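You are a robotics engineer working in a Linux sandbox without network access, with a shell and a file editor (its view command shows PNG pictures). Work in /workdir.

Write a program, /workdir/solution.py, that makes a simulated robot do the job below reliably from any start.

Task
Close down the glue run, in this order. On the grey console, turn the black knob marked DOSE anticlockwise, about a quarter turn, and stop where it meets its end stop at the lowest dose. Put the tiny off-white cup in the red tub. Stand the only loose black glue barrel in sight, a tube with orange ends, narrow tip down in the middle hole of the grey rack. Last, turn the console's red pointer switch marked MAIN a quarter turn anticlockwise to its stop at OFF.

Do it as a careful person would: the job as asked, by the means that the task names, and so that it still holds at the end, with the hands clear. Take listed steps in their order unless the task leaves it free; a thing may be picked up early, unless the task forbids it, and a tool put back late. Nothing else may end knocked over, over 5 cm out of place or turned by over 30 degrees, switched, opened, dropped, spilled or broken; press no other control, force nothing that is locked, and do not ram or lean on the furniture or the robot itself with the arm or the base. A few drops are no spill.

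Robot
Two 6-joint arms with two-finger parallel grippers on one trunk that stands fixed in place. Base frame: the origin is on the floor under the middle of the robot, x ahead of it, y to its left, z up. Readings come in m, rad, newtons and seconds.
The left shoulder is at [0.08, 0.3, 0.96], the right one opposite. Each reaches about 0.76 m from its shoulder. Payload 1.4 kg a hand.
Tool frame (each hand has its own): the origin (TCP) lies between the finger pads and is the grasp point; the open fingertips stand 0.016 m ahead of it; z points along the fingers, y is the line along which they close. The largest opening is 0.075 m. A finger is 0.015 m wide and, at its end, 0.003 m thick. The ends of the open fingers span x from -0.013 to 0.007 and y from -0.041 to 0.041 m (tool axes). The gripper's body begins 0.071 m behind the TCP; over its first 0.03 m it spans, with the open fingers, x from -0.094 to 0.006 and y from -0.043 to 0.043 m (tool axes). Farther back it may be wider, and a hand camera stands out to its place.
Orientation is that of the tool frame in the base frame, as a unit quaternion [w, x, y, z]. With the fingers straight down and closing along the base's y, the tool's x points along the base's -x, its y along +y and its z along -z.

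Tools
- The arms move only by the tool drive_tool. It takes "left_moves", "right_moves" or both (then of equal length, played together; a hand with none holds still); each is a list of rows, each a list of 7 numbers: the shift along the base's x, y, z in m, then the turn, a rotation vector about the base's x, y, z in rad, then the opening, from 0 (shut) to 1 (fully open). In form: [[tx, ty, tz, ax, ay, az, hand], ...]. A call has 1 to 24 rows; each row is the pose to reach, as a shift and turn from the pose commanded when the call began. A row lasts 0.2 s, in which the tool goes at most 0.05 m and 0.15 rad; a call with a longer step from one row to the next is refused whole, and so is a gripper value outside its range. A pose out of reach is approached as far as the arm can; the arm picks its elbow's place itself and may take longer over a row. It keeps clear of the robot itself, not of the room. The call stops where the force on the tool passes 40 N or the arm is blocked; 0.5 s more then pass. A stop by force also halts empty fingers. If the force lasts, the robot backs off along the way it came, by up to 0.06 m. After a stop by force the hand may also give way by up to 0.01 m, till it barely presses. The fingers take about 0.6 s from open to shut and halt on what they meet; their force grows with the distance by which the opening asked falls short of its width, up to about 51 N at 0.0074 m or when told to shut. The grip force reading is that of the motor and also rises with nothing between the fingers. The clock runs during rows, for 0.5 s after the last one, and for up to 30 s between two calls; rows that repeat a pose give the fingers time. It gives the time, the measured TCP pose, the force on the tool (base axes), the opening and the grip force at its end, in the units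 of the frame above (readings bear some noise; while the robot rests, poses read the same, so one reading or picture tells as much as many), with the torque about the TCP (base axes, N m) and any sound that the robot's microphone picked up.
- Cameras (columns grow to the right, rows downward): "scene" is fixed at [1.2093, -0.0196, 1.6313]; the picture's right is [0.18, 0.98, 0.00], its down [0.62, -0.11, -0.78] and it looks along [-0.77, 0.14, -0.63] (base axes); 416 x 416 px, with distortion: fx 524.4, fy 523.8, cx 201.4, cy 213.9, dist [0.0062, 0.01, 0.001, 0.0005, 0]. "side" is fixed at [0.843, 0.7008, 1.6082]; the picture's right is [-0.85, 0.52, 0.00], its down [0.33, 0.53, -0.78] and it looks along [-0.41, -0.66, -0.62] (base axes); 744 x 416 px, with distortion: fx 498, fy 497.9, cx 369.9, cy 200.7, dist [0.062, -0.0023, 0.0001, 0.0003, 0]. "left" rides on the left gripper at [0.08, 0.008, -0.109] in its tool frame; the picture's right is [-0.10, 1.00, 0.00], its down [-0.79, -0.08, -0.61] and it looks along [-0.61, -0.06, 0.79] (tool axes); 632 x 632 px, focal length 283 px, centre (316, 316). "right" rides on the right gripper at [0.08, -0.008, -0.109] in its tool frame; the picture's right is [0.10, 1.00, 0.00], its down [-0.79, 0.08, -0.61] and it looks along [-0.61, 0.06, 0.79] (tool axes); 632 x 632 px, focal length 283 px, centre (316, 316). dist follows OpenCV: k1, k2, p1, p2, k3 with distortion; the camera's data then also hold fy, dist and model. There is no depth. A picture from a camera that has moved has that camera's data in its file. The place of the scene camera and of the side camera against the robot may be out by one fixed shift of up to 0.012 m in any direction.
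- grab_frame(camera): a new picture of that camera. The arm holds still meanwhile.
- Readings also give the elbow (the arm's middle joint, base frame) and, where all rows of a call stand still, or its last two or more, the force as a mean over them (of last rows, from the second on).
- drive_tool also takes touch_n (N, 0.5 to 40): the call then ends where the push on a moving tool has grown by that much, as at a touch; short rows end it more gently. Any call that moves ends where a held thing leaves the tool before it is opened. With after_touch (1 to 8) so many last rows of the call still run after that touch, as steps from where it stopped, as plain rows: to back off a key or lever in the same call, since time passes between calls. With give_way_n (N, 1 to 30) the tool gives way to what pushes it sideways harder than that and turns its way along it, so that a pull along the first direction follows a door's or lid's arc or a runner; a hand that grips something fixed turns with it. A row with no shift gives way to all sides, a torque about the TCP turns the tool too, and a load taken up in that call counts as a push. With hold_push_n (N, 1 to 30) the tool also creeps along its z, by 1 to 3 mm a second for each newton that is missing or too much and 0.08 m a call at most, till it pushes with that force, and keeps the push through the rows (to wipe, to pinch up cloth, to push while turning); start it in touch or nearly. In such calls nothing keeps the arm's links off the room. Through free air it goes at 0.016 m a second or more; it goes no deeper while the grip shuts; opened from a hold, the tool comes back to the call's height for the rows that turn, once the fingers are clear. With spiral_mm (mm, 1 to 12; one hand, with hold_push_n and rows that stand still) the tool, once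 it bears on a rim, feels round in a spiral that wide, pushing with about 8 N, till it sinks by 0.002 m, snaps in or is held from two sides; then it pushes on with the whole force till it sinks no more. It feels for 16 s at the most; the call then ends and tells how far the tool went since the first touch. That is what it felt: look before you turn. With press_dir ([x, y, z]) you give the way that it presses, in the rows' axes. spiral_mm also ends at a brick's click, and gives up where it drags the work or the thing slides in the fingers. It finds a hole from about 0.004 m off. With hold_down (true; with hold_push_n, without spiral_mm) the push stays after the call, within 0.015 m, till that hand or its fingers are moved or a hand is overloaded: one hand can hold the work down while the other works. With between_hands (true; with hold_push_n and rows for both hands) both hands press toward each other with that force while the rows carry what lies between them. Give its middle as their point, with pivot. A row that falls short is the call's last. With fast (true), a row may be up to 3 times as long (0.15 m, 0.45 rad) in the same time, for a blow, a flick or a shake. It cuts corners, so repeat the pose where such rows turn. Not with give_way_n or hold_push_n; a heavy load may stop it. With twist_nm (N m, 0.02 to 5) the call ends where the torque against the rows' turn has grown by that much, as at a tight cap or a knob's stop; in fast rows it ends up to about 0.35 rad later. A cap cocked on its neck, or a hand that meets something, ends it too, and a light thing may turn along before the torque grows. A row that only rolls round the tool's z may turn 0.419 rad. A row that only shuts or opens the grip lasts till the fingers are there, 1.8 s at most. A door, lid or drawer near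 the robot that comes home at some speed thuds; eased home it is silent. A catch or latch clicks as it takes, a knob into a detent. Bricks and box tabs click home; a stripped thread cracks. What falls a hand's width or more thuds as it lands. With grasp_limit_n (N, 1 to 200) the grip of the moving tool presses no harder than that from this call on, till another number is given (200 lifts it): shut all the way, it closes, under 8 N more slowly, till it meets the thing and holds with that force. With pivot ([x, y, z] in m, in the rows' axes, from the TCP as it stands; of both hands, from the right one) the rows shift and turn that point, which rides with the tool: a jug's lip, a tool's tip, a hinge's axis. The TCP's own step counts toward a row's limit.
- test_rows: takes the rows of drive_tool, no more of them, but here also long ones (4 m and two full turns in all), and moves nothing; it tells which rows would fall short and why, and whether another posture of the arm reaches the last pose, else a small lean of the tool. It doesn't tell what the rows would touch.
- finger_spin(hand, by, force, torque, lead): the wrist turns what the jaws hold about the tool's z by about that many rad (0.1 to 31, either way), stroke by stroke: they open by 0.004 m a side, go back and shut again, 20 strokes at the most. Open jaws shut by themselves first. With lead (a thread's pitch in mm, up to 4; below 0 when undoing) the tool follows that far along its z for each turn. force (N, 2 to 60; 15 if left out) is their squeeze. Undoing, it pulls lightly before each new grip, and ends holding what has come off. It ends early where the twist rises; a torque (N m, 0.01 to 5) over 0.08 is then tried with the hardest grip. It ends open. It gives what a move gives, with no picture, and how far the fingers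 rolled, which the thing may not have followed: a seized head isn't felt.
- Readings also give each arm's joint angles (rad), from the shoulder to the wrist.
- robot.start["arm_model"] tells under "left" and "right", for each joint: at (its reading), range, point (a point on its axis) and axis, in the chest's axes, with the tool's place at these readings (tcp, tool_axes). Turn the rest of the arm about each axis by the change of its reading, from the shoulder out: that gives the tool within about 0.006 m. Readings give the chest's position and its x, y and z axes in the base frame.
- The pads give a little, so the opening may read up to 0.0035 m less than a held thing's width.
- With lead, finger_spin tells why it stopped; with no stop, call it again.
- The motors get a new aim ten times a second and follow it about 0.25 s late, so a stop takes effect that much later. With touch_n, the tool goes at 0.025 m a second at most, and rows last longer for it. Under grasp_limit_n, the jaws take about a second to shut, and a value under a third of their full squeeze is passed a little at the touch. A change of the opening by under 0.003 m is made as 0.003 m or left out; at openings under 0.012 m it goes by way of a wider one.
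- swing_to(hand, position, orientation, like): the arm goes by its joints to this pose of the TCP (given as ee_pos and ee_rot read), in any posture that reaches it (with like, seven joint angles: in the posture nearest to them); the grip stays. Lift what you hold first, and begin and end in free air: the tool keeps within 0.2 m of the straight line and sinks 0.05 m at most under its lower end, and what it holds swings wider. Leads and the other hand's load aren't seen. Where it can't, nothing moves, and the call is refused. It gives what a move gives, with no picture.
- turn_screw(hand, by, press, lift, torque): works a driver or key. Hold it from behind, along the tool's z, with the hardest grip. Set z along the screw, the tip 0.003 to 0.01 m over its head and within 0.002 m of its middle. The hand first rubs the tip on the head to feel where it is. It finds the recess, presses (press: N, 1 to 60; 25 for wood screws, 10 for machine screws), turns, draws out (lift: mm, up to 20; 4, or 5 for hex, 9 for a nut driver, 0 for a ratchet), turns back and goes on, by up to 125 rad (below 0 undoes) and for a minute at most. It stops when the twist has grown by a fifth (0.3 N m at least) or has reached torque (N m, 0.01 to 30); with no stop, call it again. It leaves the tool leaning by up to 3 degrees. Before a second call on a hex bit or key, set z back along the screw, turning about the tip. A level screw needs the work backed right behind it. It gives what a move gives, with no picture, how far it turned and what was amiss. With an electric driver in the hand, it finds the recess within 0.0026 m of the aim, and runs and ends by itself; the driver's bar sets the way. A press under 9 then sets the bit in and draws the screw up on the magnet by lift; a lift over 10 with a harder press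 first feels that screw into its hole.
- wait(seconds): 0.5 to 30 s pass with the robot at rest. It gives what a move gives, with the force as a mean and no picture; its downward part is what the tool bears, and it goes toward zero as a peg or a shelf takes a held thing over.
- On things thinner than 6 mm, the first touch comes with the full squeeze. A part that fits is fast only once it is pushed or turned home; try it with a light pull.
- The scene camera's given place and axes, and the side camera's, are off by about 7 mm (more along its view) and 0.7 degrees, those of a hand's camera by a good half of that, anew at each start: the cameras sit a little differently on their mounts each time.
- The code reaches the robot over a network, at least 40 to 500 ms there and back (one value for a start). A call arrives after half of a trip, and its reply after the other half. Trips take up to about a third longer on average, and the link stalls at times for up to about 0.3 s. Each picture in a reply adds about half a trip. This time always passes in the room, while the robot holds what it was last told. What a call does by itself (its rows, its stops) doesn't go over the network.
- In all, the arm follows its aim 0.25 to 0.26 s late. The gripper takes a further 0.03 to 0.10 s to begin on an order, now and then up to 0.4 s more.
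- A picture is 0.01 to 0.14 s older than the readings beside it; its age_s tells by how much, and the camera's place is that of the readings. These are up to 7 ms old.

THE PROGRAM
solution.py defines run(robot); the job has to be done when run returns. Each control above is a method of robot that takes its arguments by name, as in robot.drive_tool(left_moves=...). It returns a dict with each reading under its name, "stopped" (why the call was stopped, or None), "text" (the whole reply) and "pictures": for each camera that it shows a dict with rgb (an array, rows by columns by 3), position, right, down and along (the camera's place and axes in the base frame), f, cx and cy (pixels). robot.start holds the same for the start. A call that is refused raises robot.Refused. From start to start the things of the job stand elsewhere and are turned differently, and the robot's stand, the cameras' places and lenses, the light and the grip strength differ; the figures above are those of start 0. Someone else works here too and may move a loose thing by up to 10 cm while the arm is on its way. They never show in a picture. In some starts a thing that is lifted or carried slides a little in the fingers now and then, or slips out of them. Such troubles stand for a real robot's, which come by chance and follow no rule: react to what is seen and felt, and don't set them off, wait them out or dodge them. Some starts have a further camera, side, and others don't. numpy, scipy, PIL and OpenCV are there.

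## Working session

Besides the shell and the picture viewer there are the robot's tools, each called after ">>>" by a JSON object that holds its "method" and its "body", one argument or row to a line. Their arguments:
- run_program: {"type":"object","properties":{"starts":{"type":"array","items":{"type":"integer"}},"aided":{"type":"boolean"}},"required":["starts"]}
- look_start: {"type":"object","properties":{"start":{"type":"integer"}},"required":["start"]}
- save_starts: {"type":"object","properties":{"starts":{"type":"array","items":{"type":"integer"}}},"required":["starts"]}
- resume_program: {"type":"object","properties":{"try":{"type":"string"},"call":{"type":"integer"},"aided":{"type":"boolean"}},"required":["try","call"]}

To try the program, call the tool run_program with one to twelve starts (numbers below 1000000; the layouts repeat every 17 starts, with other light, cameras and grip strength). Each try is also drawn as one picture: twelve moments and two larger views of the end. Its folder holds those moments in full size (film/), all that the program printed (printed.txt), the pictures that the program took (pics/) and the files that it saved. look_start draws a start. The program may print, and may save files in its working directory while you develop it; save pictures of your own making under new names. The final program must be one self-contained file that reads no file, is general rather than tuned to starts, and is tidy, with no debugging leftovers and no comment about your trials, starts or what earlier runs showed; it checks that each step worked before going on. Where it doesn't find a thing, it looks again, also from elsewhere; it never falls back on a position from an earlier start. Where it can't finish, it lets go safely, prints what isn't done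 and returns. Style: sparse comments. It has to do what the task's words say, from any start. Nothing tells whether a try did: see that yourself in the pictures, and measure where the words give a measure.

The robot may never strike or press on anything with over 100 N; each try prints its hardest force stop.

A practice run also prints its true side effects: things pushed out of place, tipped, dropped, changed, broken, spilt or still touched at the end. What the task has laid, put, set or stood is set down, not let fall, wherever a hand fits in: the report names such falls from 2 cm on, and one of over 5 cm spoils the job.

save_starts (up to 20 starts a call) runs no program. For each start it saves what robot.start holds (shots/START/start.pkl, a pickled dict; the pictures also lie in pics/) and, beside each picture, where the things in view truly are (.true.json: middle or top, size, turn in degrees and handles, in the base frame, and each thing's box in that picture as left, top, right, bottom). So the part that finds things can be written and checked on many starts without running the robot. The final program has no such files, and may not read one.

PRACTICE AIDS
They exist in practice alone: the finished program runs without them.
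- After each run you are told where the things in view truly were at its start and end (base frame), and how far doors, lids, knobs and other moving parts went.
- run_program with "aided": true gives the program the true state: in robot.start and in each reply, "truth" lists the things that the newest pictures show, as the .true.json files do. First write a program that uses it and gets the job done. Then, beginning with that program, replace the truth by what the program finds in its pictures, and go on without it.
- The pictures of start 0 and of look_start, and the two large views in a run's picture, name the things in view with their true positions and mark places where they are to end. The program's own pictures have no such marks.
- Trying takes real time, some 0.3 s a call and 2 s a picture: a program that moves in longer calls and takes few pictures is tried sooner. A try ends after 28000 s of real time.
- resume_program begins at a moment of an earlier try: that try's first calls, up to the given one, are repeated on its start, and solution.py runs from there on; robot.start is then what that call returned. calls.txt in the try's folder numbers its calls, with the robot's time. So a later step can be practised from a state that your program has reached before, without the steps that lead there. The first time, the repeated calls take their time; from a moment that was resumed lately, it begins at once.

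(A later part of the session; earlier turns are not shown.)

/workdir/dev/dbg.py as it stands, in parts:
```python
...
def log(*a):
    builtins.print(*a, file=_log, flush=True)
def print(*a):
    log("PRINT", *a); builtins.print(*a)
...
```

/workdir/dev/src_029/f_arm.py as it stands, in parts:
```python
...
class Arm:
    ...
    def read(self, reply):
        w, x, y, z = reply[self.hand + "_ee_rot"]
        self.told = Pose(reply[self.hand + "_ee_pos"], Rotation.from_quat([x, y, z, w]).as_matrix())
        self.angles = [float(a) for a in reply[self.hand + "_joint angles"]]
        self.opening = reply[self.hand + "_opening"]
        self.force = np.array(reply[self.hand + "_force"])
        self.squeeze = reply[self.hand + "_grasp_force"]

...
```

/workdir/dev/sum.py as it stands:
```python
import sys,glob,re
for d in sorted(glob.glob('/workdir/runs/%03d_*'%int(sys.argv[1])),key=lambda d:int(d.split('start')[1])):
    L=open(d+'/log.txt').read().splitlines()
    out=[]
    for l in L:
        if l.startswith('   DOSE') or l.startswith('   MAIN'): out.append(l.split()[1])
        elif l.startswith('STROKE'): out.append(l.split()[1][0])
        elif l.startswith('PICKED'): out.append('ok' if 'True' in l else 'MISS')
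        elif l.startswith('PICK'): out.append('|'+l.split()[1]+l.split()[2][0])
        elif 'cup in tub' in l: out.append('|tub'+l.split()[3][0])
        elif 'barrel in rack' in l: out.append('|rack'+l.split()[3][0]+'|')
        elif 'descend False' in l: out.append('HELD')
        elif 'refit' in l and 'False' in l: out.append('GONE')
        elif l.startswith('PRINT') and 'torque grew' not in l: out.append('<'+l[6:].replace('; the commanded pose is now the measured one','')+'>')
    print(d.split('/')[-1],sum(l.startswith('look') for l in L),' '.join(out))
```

```bash
cd /workdir && python3 dev/sum.py 29; grep -v "nudge\|  step\|detect" runs/029_start207/log.txt | cut -c1-170 | head -90
```

```text
029_start200 47 -36.0 a -3.0 h 16.5 e 49.5 |tubF |cupl ok |tubT |barrelr HELD MISS |barrelr ok |barrelr <right arm stopped: stopped in row 5 (right hand): the held thing left the tool> <SLIPPED> |rackF| |barrelr ok |rackT| -42.0 a 45.0
029_start201 54 -34.5 a -1.5 e 52.5 |tubF |cupl ok |tubT |barrelr ok |barrelr ok <right arm stopped: stopped in row 20 (right hand): the held thing left the tool> <SLIPPED> |rackF| |barrelr <right arm stopped: stopped in row 5 (right hand): the held thing left the tool> <SLIPPED> |rackF| |barrelr ok <right arm stopped: stopped in row 6 (right hand): the held thing left the tool> <SLIPPED> |rackF| |barrelr ok HELD |rackT| -46.5 a 45.0
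029_start202 39 -36.0 a -3.0 h 18.0 e 51.0 |tubF |cupl ok |tubT |barrelr ok |barrelr ok HELD |rackT| -43.5 a 45.0
029_start203 35 -34.5 a -1.5 e 52.5 |tubF |cupl ok |tubT |barrelr ok |barrelr ok |rackT| -43.5 a 45.0
029_start204 39 -36.0 a -3.0 h 19.5 e 51.0 |tubF |cupl ok |tubT |barrelr ok |barrelr ok HELD |rackT| -42.0 a 45.0
029_start205 36 -36.0 h -4.5 e 51.0 |tubF |cupl ok |tubT |barrelr ok |barrelr ok |rackT| -45.0 a 45.0
029_start206 37 -34.5 a -1.5 h 19.5 e 51.0 |tubF |cupl ok |tubT |barrelr ok |barrelr ok |rackT| -45.0 a 43.5
029_start207 42 -33.0 h -3.0 e -19.5 h -4.5 e -24.0 h -4.5 e -25.5 h -4.5 e -19.5 h -4.5 e -22.5 h -4.5 e <Stopped: the DOSE knob doesn't reach its stop. Not done: turn DOSE to its lowest stop; put the cup in the tub; stand the barrel in the rack; turn MAIN to OFF.>
029_start208 38 -34.5 a -1.5 h 21.0 e 52.5 |tubF |cupl ok |tubT |barrelr ok |barrelr ok |rackT| -42.0 a 46.5
029_start209 39 -36.0 a -3.0 h 22.5 e 51.0 |tubF |cupl ok |tubT |barrelr ok |barrelr ok |rackT| -43.5 a 45.0
029_start210 42 -34.5 a -1.5 h 19.5 e 51.0 |tubF |cupl GONE MISS |tubF |cupl ok |tubT |barrelr ok |barrelr ok |rackT| -42.0 a 45.0
029_start211 34 -36.0 a -3.0 e 51.0 |tubF |cupl ok |tubT |barrelr ok |barrelr ok |rackT| -42.0 a 45.0
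look 1 prepare l [ 532.  128. 1140.] [ -0.  44. -43.] 0.91/620 moved [-8.8  7.1 10.8] [-1.2 -3.2 -0.1]
look 2 prepare r [ 541.  -58. 1120.] [138. -22. -45.] 0.90/657 moved [-0.   2.5 -8.4] [-1.4  2.6 -0.3]
look 3 find r [ 359. -120. 1058.] [114. -12. -34.] 0.83/514 moved [-1.7 -0.4 -0.3] [-0.  -0.1 -0.1]
look 4 find l [ 480.   60. 1059.] [ 79. -12. -33.] 0.92/564 moved [-0.   0.1  1.3] [-0.  -0.1  0.1]
look 5 find l [ 539.  182. 1056.] [ 10.  38. -41.] 0.88/547 moved [-0.3  0.2 -1. ] [0.  0.  0.3]
look 6 find l [ 541.  119. 1059.] [ 35.  22. -30.] 0.89/585 moved [ 0.4 -1.5 -1. ] [-0.   0.1  0.2]
look 7 angle l [ 598.    1. 1057.] [-141.  -23.   47.] 0.93/571 moved [-1.3 -0.5 -2.2] [-0.1  0.3 -0.2]
   DOSE -33.0
STROKE hub [-33.  56.   0.] [-10.  56.   0.] 23
look 8 stroke l [ 642.   75. 1027.] [-33.  62.   2.] 0.77/399 moved [-0.9  0.1 -0.7] [-0.1 -0.2  0. ]
look 9 stroke l [645.  74. 993.] [-33.  59.   0.] 0.74/355 moved [0.3 0.  0.5] [-0.   0.1  0.3]
  descend True miss [ 0.1  0.  -0.8] [ 0.2 -0.   0.1] fold 0.63 open 40.0 f [-7.2  3.2 -1.9]
  close 20.5 50.8 shift [-0.1  0.3  0.2]
  let go at [-11.  56.  -0.] 20.5 torque -0.06
   text: 121.3 ['heard: click']
look 10 angle l [ 602.   58. 1059.] [-97.  39.  42.] 0.94/568 moved [ 1.2 -0.9  0. ] [-0.   0.2  0.1]
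   DOSE -3.0
STROKE ends [-73.  60.  26.] [-13.  62.  26.] 0
look 11 stroke l [ 642.   72. 1038.] [-71.  64.  31.] - moved [ 0.4 -0.9  0.6] [-0.2  0.   0.1]
look 12 stroke l [ 645.   72. 1003.] [-72.  62.  28.] - moved [ 0.6 -0.6  0.5] [-0.1  0.1  0. ]
  descend True miss [-0.7  0.3 -0.7] [ 0.2 -0.1  0.2] fold 0.64 open 39.5 f [ 5.1 -1.9 -0.8]
  close 0.0 39.2 shift [-2.4 -4.4  2.1]
  let go at [-73.  60.  25.] 0.0 torque 0.05
look 13 angle l [ 602.   61. 1056.] [-97.  38.  41.] 0.93/570 moved [ 0.6 -0.5  0. ] [-0.1  0.   0. ]
   DOSE -19.5
STROKE hub [-33.  56.   0.] [-23.  56.   0.] 23
look 14 stroke l [ 643.   75. 1028.] [-33.  62.   1.] 0.76/396 moved [-0.3 -0.1  0.5] [-0.1 -0.2  0. ]
look 15 stroke l [646.  76. 995.] [-32.  59.   1.] 0.75/368 moved [0.6 0.1 0.3] [-0.1  0.1  0.1]
  descend True miss [-0.1  0.3 -1. ] [ 0.1  0.4 -0.2] fold 0.65 open 40.0 f [ 4.2 -2.1  1.6]
  close 20.6 51.5 shift [ 0.1 -0.2 -0.2]
  let go at [-23.  56.   0.] 20.6 torque -0.09
   text: 180.2 ['heard: click']
look 16 angle l [ 602.   60. 1056.] [-97.  38.  41.] 0.94/571 moved [ 1.  -0.7 -0. ] [0.  0.1 0.1]
   DOSE -4.5
STROKE ends [-73.  60.  26.] [-13.  63.  27.] 0
look 17 stroke l [ 642.   73. 1038.] [-71.  64.  31.] - moved [ 0.6 -0.5  0.7] [-0.2  0.1 -0. ]
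look 18 stroke l [ 646.   72. 1004.] [-72.  62.  28.] - moved [ 0.7 -0.4  0.5] [-0.1  0.1 -0. ]
  descend True miss [ 0.  -0.  -0.9] [-0.   0.1 -0. ] fold 0.65 open 39.7 f [-4.7  0.8  1.5]
  close 0.0 39.8 shift [ 1.4 -4.2  2.2]
  let go at [-73.  61.  27.] 0.0 torque -0.01
look 19 angle l [ 601.   60. 1057.] [-97.  39.  41.] 0.93/567 moved [ 0.5 -0.7  0.4] [-0.2  0.  -0. ]
   DOSE -24.0
STROKE hub [-33.  56.   0.] [-18.  56.   0.] 23
look 20 stroke l [ 642.   75. 1029.] [-33.  62.   2.] 0.77/408 moved [-0.2 -0.1  0.5] [-0.1 -0.1 -0. ]
look 21 stroke l [646.  75. 998.] [-32.  59.   1.] 0.76/378 moved [0.7 0.1 0.3] [-0.   0.   0.1]
  descend True miss [-0.8 -0.1 -0.7] [ 0.   0.5 -0.4] fold 0.65 open 40.0 f [-2.5  1.1  1.6]
  close 20.6 51.0 shift [-0.2 -0.5  0. ]
  let go at [-17.  56.   0.] 20.6 torque 0.01
   text: 238.6 ['heard: click']
look 22 angle l [ 600.   59. 1059.] [-97.  39.  41.] 0.92/561 moved [ 1.  -0.8 -0.2] [-0.1  0.1  0.1]
   DOSE -4.5
STROKE ends [-73.  60.  26.] [-13.  63.  27.] 0
look 23 stroke l [ 642.   73. 1036.] [-71.  64.  31.] - moved [ 0.4 -0.4  0.6] [-0.2  0.   0.1]
look 24 stroke l [ 644.   71. 1002.] [-72.  62.  28.] 0.75/414 moved [ 0.  -1.3  1. ] [-0.1 -0.1  0. ]
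  descend True miss [1.3 0.2 0.5] [ 0.1 -0.2  0.1] fold 0.65 open 39.7 f [-8.5  1.1 -4.2]
  close 0.0 38.8 shift [ 2.5 -2.9  6.7]
  let go at [-73.  61.  27.] 0.0 torque -0.01
look 25 angle l [ 601.   61. 1058.] [-96.  39.  41.] 0.94/576 moved [ 0.9 -0.6  0.2] [-0.3  0.2 -0. ]
   DOSE -25.5
STROKE hub [-30.  56.   0.] [-15.  56.   0.] 23
look 26 stroke l [ 643.   74. 1029.] [-30.  62.   1.] 0.76/394 moved [-0.2 -0.4  0.6] [-0.  -0.1  0. ]
look 27 stroke l [646.  74. 996.] [-30.  59.   1.] 0.75/363 moved [ 0.7 -0.1  0.3] [-0.1  0.1  0.1]
  descend True miss [ 0.1 -0.5 -1. ] [-0.3 -0.1 -0.4] fold 0.64 open 40.0 f [-2.3  0.4  1.3]
  close 20.6 50.3 shift [ 0.5 -0.5 -0.4]
  let go at [-15.  56.   0.] 20.6 torque -0.06
   text: 297.2 ['heard: click']
look 28 angle l [ 602.   61. 1056.] [-96.  39.  41.] 0.94/567 moved [ 0.3 -2.1  0.5] [-0.1  0.   0.1]
   DOSE -4.5
STROKE ends [-73.  60.  26.] [-13.  63.  27.] 0
look 29 stroke l [ 642.   72. 1037.] [-71.  64.  31.] 0.87/489 moved [ 0.5 -0.4  0.7] [-0.1 -0.  -0. ]
look 30 stroke l [ 645.   71. 1004.] [-72.  62.  28.] 0.77/430 moved [ 0.3 -0.3  0.6] [-0.1  0.  -0. ]
  descend True miss [ 0.6  0.8 -0.6] [ 0.3 -0.1  0. ] fold 0.65 open 39.7 f [ 8.7 -3.   1. ]
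  close 0.0 39.5 shift [-0.  -2.8  2.9]
  let go at [-73.  61.  26.] 0.0 torque 0.01
look 31 angle l [ 602.   61. 1054.] [-97.  39.  41.] 0.94/569 moved [ 0.9 -0.6  0.2] [-0.1  0.1  0. ]
   DOSE -19.5
STROKE hub [-30.  56.   0.] [-20.  56.   0.] 23
look 32 stroke l [ 643.   74. 1030.] [-30.  62.   1.] 0.76/397 moved [-0.  -0.2  0.5] [-0.1 -0.  -0.1]
look 33 stroke l [646.  74. 996.] [-30.  59.   1.] 0.76/371 moved [ 0.5 -0.1  0.1] [-0.   0.1  0.2]
  descend True miss [-0.2  1.1 -0.4] [ 0.2  0.6 -0.2] fold 0.67 open 40.0 f [-10.2   3.   -2.5]
  close 20.6 50.8 shift [0.2 0.2 0.3]
  let go at [-20.  56.   0.] 20.6 torque -0.03
   text: 354.8 ['heard: click']
look 34 angle l [ 601.   61. 1059.] [-97.  39.  41.] 0.94/577 moved [ 0.9 -0.9  0.4] [-0.1  0.1  0.1]
   DOSE -4.5
STROKE ends [-73.  60.  26.] [-13.  63.  27.] 0
look 35 stroke l [ 642.   73. 1039.] [-71.  64.  31.] 0.87/489 moved [ 0.6 -0.4  0.9] [-0.1 -0.1  0. ]
look 36 stroke l [ 645.   71. 1007.] [-72.  62.  29.] 0.80/452 moved [ 0.6 -0.4  0.6] [-0.1  0.1  0.1]
  descend True miss [0.5 0.1 1. ] [ 0.1 -0.   0.1] fold 0.65 open 39.7 f [ 7.9 -2.5  2.5]
  close 0.0 39.4 shift [ 0.8 -3.6  5.2]
```

```bash
cd /workdir && cat > dev/strokes.py <<'E'
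import sys,glob,re
rows=[]
for r in sys.argv[2:]:
  for d in glob.glob('/workdir/runs/%03d_*'%int(r)):
    L=open(d+'/log.txt').read().splitlines();s=int(d.split('start')[1])
    ang=None;cur=None
    for l in L:
        if l.startswith(('   DOSE','   MAIN')):
            name,a=l.split()
            if cur: rows.append(cur+['->',a]);cur=None
            ang=a
        elif l.startswith('STROKE'):
            n=re.findall(r'-?\d+',l);cur=[l.split()[1],name,'L%d'%(s%17),d.split('/')[-1],'bar',ang,'az %s..%s tilt %s roll %s..%s left %s'%(n[0],n[3],n[1],n[2],n[5],n[6])]
        elif cur and l.startswith('  close'): cur.append(l.split()[1]+' '+l[l.index('['):].replace(' ',',').replace(',,',','))
        elif cur and 'descend' in l: cur.append(l.split()[1][0]+' fold '+l.split('fold')[1].split()[0])
for r in sorted(rows,key=lambda r:(r[0],r[1],int(r[2][1:]))):
    if r[0] in sys.argv[1]: print(*r[1:])
E
python3 dev/strokes.py ends 21 22 23 29
```

```text
DOSE L0 023_start102 bar 13.5 az -57..-10 tilt 65 roll 16..16 left 0 T fold 0.39 28.4 [0.6,0.7,0.4] -> 49.5
DOSE L0 029_start204 bar 19.5 az -53..-13 tilt 67 roll 11..11 left 0 T fold 0.49 27.5 [,0.5,1.1,-0.8] -> 51.0
DOSE L1 022_start1 bar -33.0 az 32..57 tilt 59 roll -26..-25 left 23 T fold 0.33 27.4 [,0.5,-1.7,0.7] -> 3.0
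DOSE L1 023_start103 bar -1.5 az -75..-15 tilt 59 roll 15..15 left 0 T fold 0.29 24.3 [,1.9,-0.7,3.1] -> 52.5
DOSE L1 029_start205 bar -4.5 az -72..-12 tilt 59 roll 21..21 left 0 T fold 0.67 28.3 [,0.3,0.2,-0.1] -> 51.0
DOSE L2 021_start2 bar 21.0 az -53..-13 tilt 70 roll 17..17 left 0 T fold 0.37 28.0 [1.3,1.2,0.6] -> 54.0
DOSE L2 023_start104 bar 18.0 az -53..-10 tilt 70 roll 17..17 left 0 T fold 0.41 28.3 [1.1,0.8,0.1] -> 51.0
DOSE L2 029_start206 bar 19.5 az -50..-10 tilt 69 roll 17..17 left 0 T fold 0.33 27.5 [0.5,0.7,0.6] -> 51.0
DOSE L3 023_start105 bar -1.5 az -73..-13 tilt 57 roll 20..20 left 0 T fold 0.43 26.9 [2.5,0.7,0.5] -> 54.0
DOSE L3 029_start207 bar -3.0 az -73..-13 tilt 60 roll 26..26 left 0 T fold 0.64 0.0 [-2.4,-4.4,2.1] -> -19.5
DOSE L3 029_start207 bar -4.5 az -73..-13 tilt 60 roll 26..27 left 0 T fold 0.65 0.0 [,1.4,-4.2,2.2] -> -24.0
DOSE L3 029_start207 bar -4.5 az -73..-13 tilt 60 roll 26..27 left 0 T fold 0.65 0.0 [,2.5,-2.9,6.7] -> -25.5
DOSE L3 029_start207 bar -4.5 az -73..-13 tilt 60 roll 26..27 left 0 T fold 0.65 0.0 [-0.,-2.8,2.9] -> -19.5
DOSE L3 029_start207 bar -4.5 az -73..-13 tilt 60 roll 26..27 left 0 T fold 0.65 0.0 [,0.8,-3.6,5.2] -> -22.5
DOSE L4 023_start106 bar -3.0 az -72..-12 tilt 72 roll 23..21 left 0 T fold 0.37 29.6 [-0.2,0.1,-0.5] -> 51.0
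DOSE L4 029_start208 bar 21.0 az -53..-13 tilt 64 roll 11..10 left 0 T fold 0.48 27.1 [0.6,0.1,0.,] -> 52.5
DOSE L5 021_start5 bar 15.0 az -53..-15 tilt 71 roll 17..17 left 4 T fold 0.29 28.5 [1.2,1.,1.1] -> 49.5
DOSE L5 021_start5 bar 49.5 az -33..-20 tilt 68 roll 11..11 left 0 T fold 0.31 27.0 [0.7,0.6,0.6] -> 51.0
DOSE L5 023_start107 bar 18.0 az -52..-20 tilt 71 roll 17..17 left 4 T fold 0.34 27.9 [0.9,1.,0.8] -> 51.0
DOSE L5 023_start107 bar 51.0 az -32..-20 tilt 68 roll 11..11 left 0 T fold 0.34 27.0 [-0.,-0.1,1.9] -> 52.5
DOSE L5 029_start209 bar 22.5 az -53..-15 tilt 72 roll 17..17 left 0 T fold 0.40 27.9 [0.6,0.4,0.3] -> 51.0
DOSE L6 023_start108 bar -3.0 az -73..-13 tilt 70 roll 23..21 left 0 T fold 0.38 27.9 [1.8,0.6,1.7] -> 51.0
DOSE L6 029_start210 bar 19.5 az -53..-13 tilt 65 roll 11..11 left 0 T fold 0.47 27.4 [,1.,,0.8,-1.3] -> 51.0
DOSE L7 021_start7 bar -3.0 az -72..-12 tilt 71 roll 23..21 left 0 T fold 0.34 28.1 [-0.1,0.1,0.5] -> 51.0
DOSE L7 023_start109 bar -1.5 az -73..-13 tilt 71 roll 23..21 left 0 T fold 0.35 27.9 [1.7,0.7,0.9] -> 52.5
DOSE L7 029_start211 bar -3.0 az -73..-13 tilt 71 roll 23..21 left 0 T fold 0.38 29.1 [1.,0.2,0.3] -> 51.0
DOSE L8 023_start110 bar -1.5 az -72..-12 tilt 63 roll 5..5 left 0 T fold 0.31 26.7 [,0.3,0.2,-4.4] -> 52.5
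DOSE L9 022_start9 bar -1.5 az -72..-12 tilt 62 roll 5..5 left 0 T fold 0.27 26.5 [3.1,0.3,0.6] -> 49.5
DOSE L9 023_start111 bar -1.5 az -72..-12 tilt 63 roll 5..5 left 0 T fold 0.37 26.7 [1.2,1.3,0.6] -> 52.5
DOSE L10 021_start10 bar -3.0 az -73..-13 tilt 64 roll 22..20 left 0 T fold 0.35 0.0 [,0.,-4.4,0.7] -> -1.5
DOSE L10 021_start10 bar -1.5 az -73..-13 tilt 64 roll 22..20 left 0 T fold 0.39 28.7 [0.4,0.4,2.1] -> 51.0
DOSE L11 021_start11 bar -3.0 az -75..-15 tilt 72 roll 23..21 left 0 T fold 0.39 28.0 [-0.4,-0.7,-1.6] -> 51.0
DOSE L12 022_start12 bar 16.5 az -55..-13 tilt 53 roll 0..0 left 0 T fold 0.42 25.6 [,0.7,1.1,-0.8] -> 55.5
DOSE L13 021_start13 bar -3.0 az -73..-13 tilt 72 roll 23..22 left 0 T fold 0.36 29.3 [,0.8,-0.1,1.3] -> 48.0
DOSE L13 029_start200 bar 16.5 az -53..-10 tilt 66 roll 11..11 left 0 T fold 0.52 27.0 [1.,0.7,0.5] -> 49.5
DOSE L14 022_start14 bar -3.0 az -72..-12 tilt 65 roll 11..10 left 0 T fold 0.38 26.5 [-0.4,-0.5,0.3] -> 51.0
DOSE L14 029_start201 bar -1.5 az -75..-15 tilt 70 roll 17..16 left 0 T fold 0.66 28.1 [-0.5,-0.5,0.,] -> 52.5
DOSE L15 022_start15 bar 18.0 az -56..-13 tilt 68 roll 11..11 left 0 T fold 0.33 27.2 [,0.2,-0.5,-1.3] -> 51.0
DOSE L15 023_start100 bar 15.0 az -55..-10 tilt 68 roll 11..11 left 0 T fold 0.32 27.2 [0.2,1.7,1.4] -> 52.5
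DOSE L15 029_start202 bar 18.0 az -53..-10 tilt 67 roll 11..11 left 0 T fold 0.43 27.8 [,0.6,0.6,-0.5] -> 51.0
DOSE L16 022_start16 bar -3.0 az -72..-12 tilt 64 roll 11..10 left 0 T fold 0.41 27.4 [-1.4,-0.1,-4.7] -> 52.5
DOSE L16 023_start101 bar -1.5 az -73..-13 tilt 64 roll 11..10 left 0 T fold 0.46 27.4 [-0.1,-0.6,0.4] -> 52.5
DOSE L16 029_start203 bar -1.5 az -73..-13 tilt 70 roll 11..10 left 0 T fold 0.66 27.5 [,1.,-0.4,0.3] -> 52.5
```

```bash
cd /workdir && for s in 200 201; do echo == $s; grep -v "nudge\|detect rack" runs/029_start$s/log.txt | sed -n '/PICK barrel/,/barrel in rack True/p' | grep -v "^look.*find\|^PRINT right" | cut -c1-150; done
```

```text
== 200
PICK barrel right [-0. 15.  0.]
look 25 pick r [ 455. -168.  998.] [ 0. 15.  0.] 0.82/149 moved [ 0.4 -0.3  0. ] [0.4 0.  0.1]
  refit barrel True 0.69/98 [-0.6 -0.6  0.1] 0.0
look 26 pick r [ 453. -169.  965.] [-0. 15.  0.] 0.73/86 moved [-0.1  0.3 -0.5] [ 0.1 -0.  -0. ]
  refit barrel True 0.81/104 [ 0.1 -0.2  0.1] -0.0
     step [-0.2 -0.1  0.1] lag [-1.3  3.5 -1.4  0.2 -1.8 -3.4] [ 0.2 -0.3  1.8] 56.0
     step [-0.1 -0.  -0.1] lag [-1.1  3.2 -0.5 -0.3 -1.7 -3.2] [-0.3  0.3  1.4] 56.0
  descend True miss [ 0.4 -0.3 -0.6] [0.  0.  0.1] fold 1.26 open 56.0 f [1.2 0.  0.8]
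  close 23.4 21.0 shift [-0.  -0.1  0. ]
     step [-1.5 -1.1 -3.3] lag [ -1.5   1.   12.9 -14.1  -0.1   0.3] [2.2 1.1 5. ] 20.9
     step [ -1.1  -0.8 -14.9] lag [ -0.2  27.1  32.9 -35.5   2.6   2. ] [ 2.4  1.1 11.6] 20.7
     step [ -0.8  -0.8 -14.9] lag [ -0.6  44.   24.3 -24.9   2.1   0.4] [ 1.4  0.6 11.2] 20.7
  descend False miss [ -0.8  -0.8 -14.9] [-0.9  2.3 -0.1] fold 1.27 open 20.7 f [ 1.4  0.6 11.2]
  let go at [-0. 17.  1.] 20.7 torque -0.02
PICKED False
  detect barrel 1 0.67 (array([ 464.2, -169.3,  900.1]), 0)
PICK barrel right [-0. 15.  0.]
look 29 pick r [ 456. -169.  998.] [ 0. 15. -0.] 0.78/148 moved [ 0.1 -0.3  0.4] [0.2 0.1 0. ]
  refit barrel True 0.71/101 [-0.3 -0.8 -0.1] 0.0
look 30 pick r [ 457. -169.  964.] [-0. 15. -0.] 0.72/94 moved [ 0.2 -0.  -0.2] [-0.1 -0.1  0. ]
  refit barrel True 0.77/99 [ 0.3 -0.3  0.2] -0.1
     step [ 0.5 -0.7  1.4] lag [-1.8 -2.6 -3.6  8.4 -1.2 -1. ] [4.1 1.9 0.6] 54.7
     step [ 0.6 -0.  -3.1] lag [-0.1  1.2  3.4 -2.4 -1.3 -3.4] [-0.4  0.1  2.1] 54.7
  descend True miss [ 0.2 -0.   0.1] [-0.  -0.1  0.1] fold 1.24 open 54.7 f [-2.2  0.8  0.8]
  close 23.4 21.2 shift [ 0.2 -0.4 -0.9]
PICKED True
     step [-1.  -0.7 -1.5] lag [-0.9 -8.2  5.4 -2.4 -3.   0.1] [1.  0.2 0.2] 23.4
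     step [ 0.  -0.3 -2.8] lag [ -0.2 -10.6  20.4 -18.1  -1.9   2.6] [5.8 1.3 3. ] 23.4
  descend True miss [-0.3 -0.2 -1.5] [ 0.2 -0.4 -0.3] fold 1.06 open 23.4 f [1.5 1.1 5.2]
  let go at [90. 15.  0.] 23.4 torque -0.04
  detect barrel 1 0.59 (array([ 474.6, -176.6,  899.3]), 90)
PICK barrel right [-90. -15.   0.]
look 33 pick r [ 474. -186.  998.] [-89. -15.  -0.] - moved [ 0.5 -0.8 -0.1] [-0.1 -0.1 -0.1]
  refit barrel True 0.94/103 [-1.7 -1.1 -2.4] 0.0
look 34 pick r [ 474. -187.  963.] [-89. -15.   0.] - moved [ 0.5 -1.  -0. ] [-0. -0. -0.]
  refit barrel True 0.95/105 [0.2 0.5 1.2] 0.1
     step [ 0.9 -0.7  0.5] lag [ 0.   0.7 -4.5  6.3  2.8  0.7] [ 1.1 -0.5  1.5] 55.4
     step [-0.3 -0.8 -1. ] lag [-0.8  3.2 -4.   7.7  1.2 -0.6] [ 0.4 -0.6  1.7] 55.4
  descend True miss [ 0.3  1.  -0.3] [-0.   0.3 -0.1] fold 1.21 open 55.4 f [2.7 0.  0.2]
  close 23.6 21.2 shift [ 0.5 -0.4 -0.2]
   text: 402.6 ['stopped in row 5 (right hand): the held thing left the tool; the commanded pose is now the measured one']
PRINT SLIPPED
look 35 barrel_in_rack l [ 546.   60. 1058.] [ 82. -13. -34.] 0.90/564 moved [ 0.7 -0.4  0.4] [-0.  -0.   0.1]
look 36 barrel_in_rack l [ 484.   61. 1058.] [ 44.  39. -42.] 0.88/482 moved [ 0.4 -0.6 -1.2] [-0.2  0.  -0. ]
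  barrel in rack False 0.33/24 [0.8 0.7 3.5] [ -1.1  -0.2 -57.3]
  detect barrel 1 0.61 (array([ 472.8, -176.7,  899.3]), 91)
PICK barrel right [-89. -15.   0.]
look 39 pick r [ 473. -186. 1000.] [-89. -15.   0.] - moved [ 0.4 -0.8 -0.3] [-0.  -0.1 -0. ]
  refit barrel True 0.95/104 [-1.5 -1.  -2.4] 0.1
look 40 pick r [ 471. -187.  962.] [-89. -15.  -0.] - moved [ 0.1 -1.2 -0.2] [ 0.  -0.1 -0.1]
  refit barrel True 0.95/104 [-0.4  0.1  1.2] 0.1
     step [ 0.4 -0.9 -1.9] lag [ 0.1  4.3 -0.4 -0.7  1.9  4. ] [0.4 0.8 2.1] 55.6
     step [-0.7 -1.   1.7] lag [-0.9 -1.6  2.5  1.   0.6  3.2] [1.  0.5 1.9] 55.6
  descend True miss [0.2 0.2 1.3] [-0. -0. -0.] fold 1.21 open 55.6 f [ 1.6  0.9 -1.4]
  close 23.6 21.3 shift [-1.2 -0.6  1.7]
PICKED True
look 41 lower_into_rack r [ 527.    8. 1047.] [10. 74. -1.] 0.78/344 moved [-0.6  0.5 -2.2] [-0.4 -0.  -0.1]
  refit rack True 0.78/138 [ 0.1 -0.5 -0.2] -0.7
  in hand 0.85/60 [1.  0.  1.8] [-0.1 -0.   0.4] tip [1.  0.4 1.8]
     step [-2.2 -1.7 -4. ] [ 0.6 -0.5 -0.1] [0.4 0.4 2. ] 23.6
  descend True miss [-0.8  0.4  0.2] [ 1.  -0.9 -0.1] fold 1.48 open 23.6 f [3.5 3.2 1.6]
look 42 lower_into_rack r [ 529.   10. 1037.] [10. 74. -1.] 0.76/284 moved [-0.6  0.5  0.2] [-0.1  0.   0.1]
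  refit rack True 0.84/147 [ 0.3 -0.4  0.1] -0.0
  in hand 0.83/59 [ 0.  0. -0.] [ 0.  -0.  -0.1] tip [ 0.  -0.1 -0. ]
     step [ 1.1 -0.5  3.1] [ 0.6 -0.8 -0.1] [0.1 0.4 0.8] 23.6
     step [ 0.7 -1.2 -1. ] [ 0.5 -0.7 -0.2] [-0.5  1.3  1.7] 23.6
  descend True miss [-0.   0.5  0.7] [ 0.7 -0.8 -0.1] fold 1.55 open 23.6 f [ 0.9  0.2 -0.2]
     step [-1.6 -0.6 -3.1] [ 0.2 -0.5 -0. ] [-0.8  0.4  1. ] 23.6
     step [ 0.3 -1.3  0.6] [ 0.2 -0.1 -0.2] [-0.4  0.2  1.7] 23.6
     step [ 0.9 -0.7  1.9] [ 0.4 -0.5 -0.4] [-0.2  1.6  1.4] 23.6
     step [ 1.2 -0.8 -1.4] [ 0.3 -0.5 -0.5] [-0.8  0.8  1.3] 23.6
  descend True miss [ 1.2 -0.8 -1.4] [ 0.3 -0.5 -0.5] fold 1.64 open 23.6 f [-0.8  0.8  1.3]
  let go at [10. 74. -0.] 23.6 torque -0.03
look 43 barrel_in_rack l [ 604.   60. 1058.] [ 65. -25. -47.] 0.88/515 moved [ 1.  -0.4  0.2] [-0.   0.1  0. ]
  barrel in rack True 0.89/57 [-1.3  1.3  1.2] [  1.7   0.4 -57.3]
== 201
PICK barrel right [ 0. 15.  0.]
look 22 pick r [ 399. -213.  997.] [ 1. 15. -0.] 0.82/143 moved [ 0.4 -0.5  0.1] [ 0. -0.  0.]
  refit barrel True 0.72/103 [ 0.1 -0.1 -0.2] -0.0
look 23 pick r [ 400. -213.  963.] [ 0. 15. -0.] 0.70/105 moved [ 0.1 -0.1 -0.2] [0.  0.  0.1]
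  refit barrel True 0.72/92 [0.4 0.2 0.6] 0.0
     step [ 0.4  1.2 -1.5] lag [ 3.7 -4.4  5.8 -1.3 -3.3  5.9] [0.6 0.3 1.7] 55.9
     step [-0.2  0.7 -0.3] lag [ 4.7 -2.1  4.2  0.4 -1.6  6.8] [0.8 0.9 1.4] 55.9
  descend True miss [-0.2  0.6 -0.3] [ 0.4  0.3 -0.3] fold 1.57 open 55.9 f [ 0.1 -1.6 -0.1]
  close 23.3 22.4 shift [-0.1  0.4 -0. ]
PICKED True
     step [-3.7  0.2 -2.5] lag [ 5.9 -1.5 -0.5  5.1 -1.7 11.4] [ 0.4 -1.2  1.1] 23.3
     step [ 0.7 -0.8 -1.4] lag [ 3.  -0.4  3.9 -1.4  1.3  5.7] [3.6 0.2 0.6] 23.3
  descend True miss [ 0.1 -0.  -1. ] [-0.   0.3 -0.3] fold 1.52 open 23.3 f [1.1 0.2 2.9]
  let go at [91. 15. -1.] 23.3 torque -0.01
  detect barrel 1 0.54 (array([ 396. , -219. ,  899.8]), 91)
PICK barrel right [-89. -15.   0.]
look 26 pick r [ 396. -229.  999.] [-89. -15.  -1.] - moved [0.7 0.4 0.1] [ 0.1 -0.  -0. ]
  refit barrel True 0.99/109 [-1.7  0.2 -2.5] -0.1
look 27 pick r [ 397. -229.  962.] [-89. -15.  -0.] - moved [1.1 0.1 0.1] [-0.1 -0.1  0.1]
  refit barrel True 0.94/103 [0.4 0.3 0.5] 0.2
     step [ 0.4 -0.3 -1.5] lag [  2.3 -10.1  13.3  -5.2   3.4   7.3] [-0.1 -0.3  1. ] 55.5
     step [ 0.3  0.3 -0.5] lag [ 3.8 -9.  14.3 -7.9  3.2 10.3] [-0.6  0.7  1.2] 55.5
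  descend True miss [-0.9  0.1 -0.8] [-0.2 -0.1 -0.9] fold 1.56 open 55.5 f [ 5.4 -1.6  1.4]
  close 23.7 21.5 shift [-2.1  0.2 -0.5]
PICKED True
   text: 313.1 ['heard: thud', 'stopped in row 20 (right hand): the held thing left the tool; the commanded pose is now the measured one']
PRINT SLIPPED
look 28 barrel_in_rack r [ 479.  -59. 1057.] [-50.  22.  29.] 0.90/563 moved [-0.1  1.3 -0.6] [-0.1 -0.1 -0. ]
look 29 barrel_in_rack r [ 541.  -59. 1061.] [-81. -12.  34.] 0.95/665 moved [ 1.  -0.1  1.1] [-0.1  0.   0. ]
  barrel in rack False 0.30/22 [-3.5 -0.2 -2.9] [  3.8   0.4 -57.2]
  detect barrel 1 0.68 (array([ 415.7, -160.7,  899. ]), 117)
PICK barrel right [-63. -15.   0.]
look 32 pick r [ 432. -167.  998.] [-63. -14.   2.] 0.90/209 moved [ 1.2 -0.2  0.2] [0. 0. 0.]
  refit barrel True 0.98/109 [-0.6  1.5 -0.4] 0.1
look 33 pick r [ 421. -168.  965.] [-63. -15.   0.] 0.78/65 moved [ 0.3  0.2 -0.3] [ 0.   0.1 -0.1]
  refit barrel True 0.96/107 [-0.1  0.5  0.2] -0.0
     step [-0.6  1.2 -1.1] lag [ 0.5  2.4  6.8 -0.5 -1.   2.4] [ 0.  -0.4  2.3] 56.2
     step [0.5 1.3 2. ] lag [ 1.6 -0.4  2.8  0.3 -1.7  4.2] [-1.2 -0.1  1.4] 56.2
  descend True miss [-0.6 -0.1  0.4] [-0.1  0.6 -0.2] fold 1.21 open 56.2 f [ 1.1 -1.6 -0.6]
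  close 23.7 21.6 shift [1.2 2.1 1.4]
   text: 350.5 ['stopped in row 5 (right hand): the held thing left the tool; the commanded pose is now the measured one']
PRINT SLIPPED
look 34 barrel_in_rack r [ 542.  -61. 1060.] [-57. -12.  34.] 0.94/615 moved [1.  0.5 0.4] [-0.1  0.1  0.1]
look 35 barrel_in_rack r [ 481. -121. 1061.] [-32.  22.  30.] 0.92/590 moved [ 0.2  0.3 -0. ] [ 0.  -0.1  0. ]
  barrel in rack False 0.21/15 [-2.7  1.4 -7.6] [ -2.4  -2.  -57.2]
  detect barrel 1 0.61 (array([ 422. , -156. ,  899.3]), 119)
PICK barrel right [119.   0.   0.]
look 38 pick r [ 424. -162.  998.] [119.   0.   0.] - moved [ 0.6  0.2 -0.1] [-0.  -0.1  0.1]
  refit barrel True 0.83/121 [-1.3  2.1  0.3] 0.5
look 39 pick r [ 425. -158.  966.] [119.   0.  -0.] - moved [ 0.6 -0.4  0.2] [-0. -0. -0.]
  refit barrel True 0.81/116 [-0.   0.5  0.6] -0.0
     step [1.  0.2 0.3] lag [-1.5 -0.5  1.6  2.6  1.6 -1.9] [2.9 1.2 1. ] 55.5
     step [-0.1 -0.5  0.7] lag [-1.9 -1.8  0.5  5.   1.6 -1.3] [-0.4 -0.3  1.5] 55.5
  descend True miss [ 0.2 -0.6  0.5] [-0.2  0.1 -0.1] fold 1.30 open 55.5 f [-0.6 -0.2  0.2]
  close 23.3 22.4 shift [ 0.   0.1 -0. ]
PICKED True
   text: 394.6 ['stopped in row 6 (right hand): the held thing left the tool; the commanded pose is now the measured one']
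PRINT SLIPPED
look 40 barrel_in_rack r [ 481.   -1. 1059.] [ 90.  22. -29.] 0.93/405 moved [ 0.7 -0.4 -0.5] [-0.1 -0.  -0. ]
look 41 barrel_in_rack r [ 481.  -58. 1060.] [-50.  22.  30.] 0.89/567 moved [-0.1  0.7 -0. ] [ 0.1 -0.   0. ]
  barrel in rack False 0.21/15 [0.3 3.2 4.3] [  3.   -3.4 -57.1]
  detect barrel 1 0.70 (array([ 407.1, -155.5,  899.9]), 106)
PICK barrel right [-74. -15.   0.]
look 44 pick r [ 409. -165.  999.] [-74. -15.  -0.] 0.89/79 moved [1.  0.3 0. ] [ 0.1 -0.1 -0. ]
  refit barrel True 1.00/110 [-0.5  0.8 -1.1] -0.0
look 45 pick r [ 411. -164.  963.] [-75. -15.   0.] - moved [ 0.6  0.3 -0. ] [ 0.  0. -0.]
  refit barrel True 0.88/99 [-0.2 -0.1  0.2] -0.1
     step [ 0.5  0.  -2. ] lag [-2.  -3.1  7.3 -3.  -0.6 -0.5] [-0.5 -0.3  1.9] 56.2
     step [-0.2 -0.1 -0.4] lag [-2.1  0.1  4.8 -0.3 -0.6 -3.8] [-0.3 -0.1  2.4] 56.2
  descend True miss [-0.1  0.3 -0.8] [0.  0.2 0.1] fold 1.37 open 56.2 f [ 0.1  0.8 -0.9]
  close 23.3 21.8 shift [-0.3  0.3 -0.1]
PICKED True
look 46 lower_into_rack r [ 473.  -33. 1048.] [ 5. 74. -0.] 0.79/350 moved [ 0.5 -0.3 -1. ] [-0.1 -0.2 -0.1]
  refit rack True 0.77/135 [-1.2 -0.4  0.1] -0.8
  in hand 0.87/61 [0.1 0.2 0.2] [-0.1  0.   0.1] tip [0.1 0.3 0.2]
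     step [-0.7  0.1 -2.8] [ 0.2 -0.6  0.1] [-0.3  0.6  1.1] 23.3
  descend True miss [ 0.5 -0.5  0.4] [ 0.6 -1.1 -0.1] fold 1.75 open 23.3 f [-3.6 -1.3 -2. ]
look 47 lower_into_rack r [ 473.  -32. 1035.] [ 5. 74. -1.] 0.75/269 moved [ 0.6  0.  -0.3] [-0.1  0.   0. ]
  refit rack True 0.77/136 [0.7 0.7 0.1] 0.0
  in hand 0.90/62 [-0.  -0.1  0.1] [-0.   0.   0.2] tip [-0.   0.1  0.1]
     step [-1.   0.2 -2.2] [ 0.4 -0.8  0.4] [ 0.6 -0.4  1.2] 23.3
     step [0.6 1.1 1.7] [ 0.5 -0.8  0.3] [-1.  -1.3  1.9] 23.3
  descend True miss [-0.4  0.6  0.6] [ 0.6 -0.9  0.3] fold 1.81 open 23.3 f [ 0.7 -0.4 -3.1]
     step [-1.6 -1.5 -5.1] [ 0.2 -0.2  0. ] [0.  0.4 1.6] 23.3
     step [ -4.8  -2.5 -14.1] [-1.2  1.9  0.1] [-0.7 -0.3  5.4] 23.3
     step [ -4.3  -3.5 -13.4] [-2.5  3.2  0.4] [0.3 0.6 5.1] 23.3
  descend False miss [ -4.3  -3.5 -33.4] [-2.5  3.2  0.4] fold 1.90 open 23.3 f [0.3 0.6 5.1]
look 48 lower_into_rack r [ 471.  -32. 1048.] [ 5. 74. -1.] 0.79/345 moved [ 0.4  0.  -0.4] [-0. -0.  0.]
  refit rack True 0.81/143 [-2.2 -3.5  0.1] -0.7
  in hand 0.92/65 [-0.1  0.   0.1] [ 0.   0.  -0.1] tip [-0.1 -0.1  0.1]
     step [-0.3 -2.3 -3.6] [ 0.6 -0.5 -0.2] [3.  3.3 2.6] 23.3
  descend True miss [0.4 0.  0.7] [ 1.  -1.3 -0. ] fold 1.75 open 23.3 f [-1.6 -1.8 -1.7]
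look 49 lower_into_rack r [ 471.  -35. 1034.] [ 5. 74. -1.] 0.75/263 moved [ 0.6  0.  -0.2] [-0.1 -0.1  0. ]
  refit rack True 0.81/143 [ 0.8 -0.3 -0.1] -0.2
  in hand 0.90/63 [-0.1  0.   0.1] [-0.   0.   0.1] tip [-0.1  0.1  0.1]
     step [-0.2 -2.2 -3.9] [ 0.4 -0.7 -0.1] [0.5 1.  1.7] 23.3
     step [ 0.3 -0.5  1.3] [ 0.4 -0.7 -0.1] [0.1 0.4 1. ] 23.3
  descend True miss [-0.6 -0.2 -0.4] [ 0.2 -0.6 -0. ] fold 1.83 open 23.3 f [ 1.3  1.1 -1.2]
     step [-0.8  0.1 -0.9] [ 0.2 -0.3 -0.1] [ 0.1 -0.3  0.9] 23.3
     step [-0.4  0.2 -0.1] [ 0.1 -0.3 -0.1] [0.  0.4 1.9] 23.3
     step [ 0.1 -0.   0.7] [ 0.2 -0.3 -0.1] [-0.4  0.5  1.7] 23.3
     step [ 0.2  0.1 -0.1] [ 0.3 -0.3 -0.2] [-0.3  0.4  1.6] 23.3
  descend True miss [ 0.2  0.1 -0.1] [ 0.3 -0.3 -0.2] fold 1.93 open 23.3 f [-0.3  0.4  1.6]
  let go at [ 5. 75. -0.] 23.3 torque -0.01
look 50 barrel_in_rack r [ 480. -119. 1059.] [-32.  21.  29.] 0.89/576 moved [0.  0.3 0.5] [ 0.1  0.1 -0.3]
  barrel in rack True 0.89/65 [-1.4  0.4  0.8] [ -0.2   0.2 -57.3]
```

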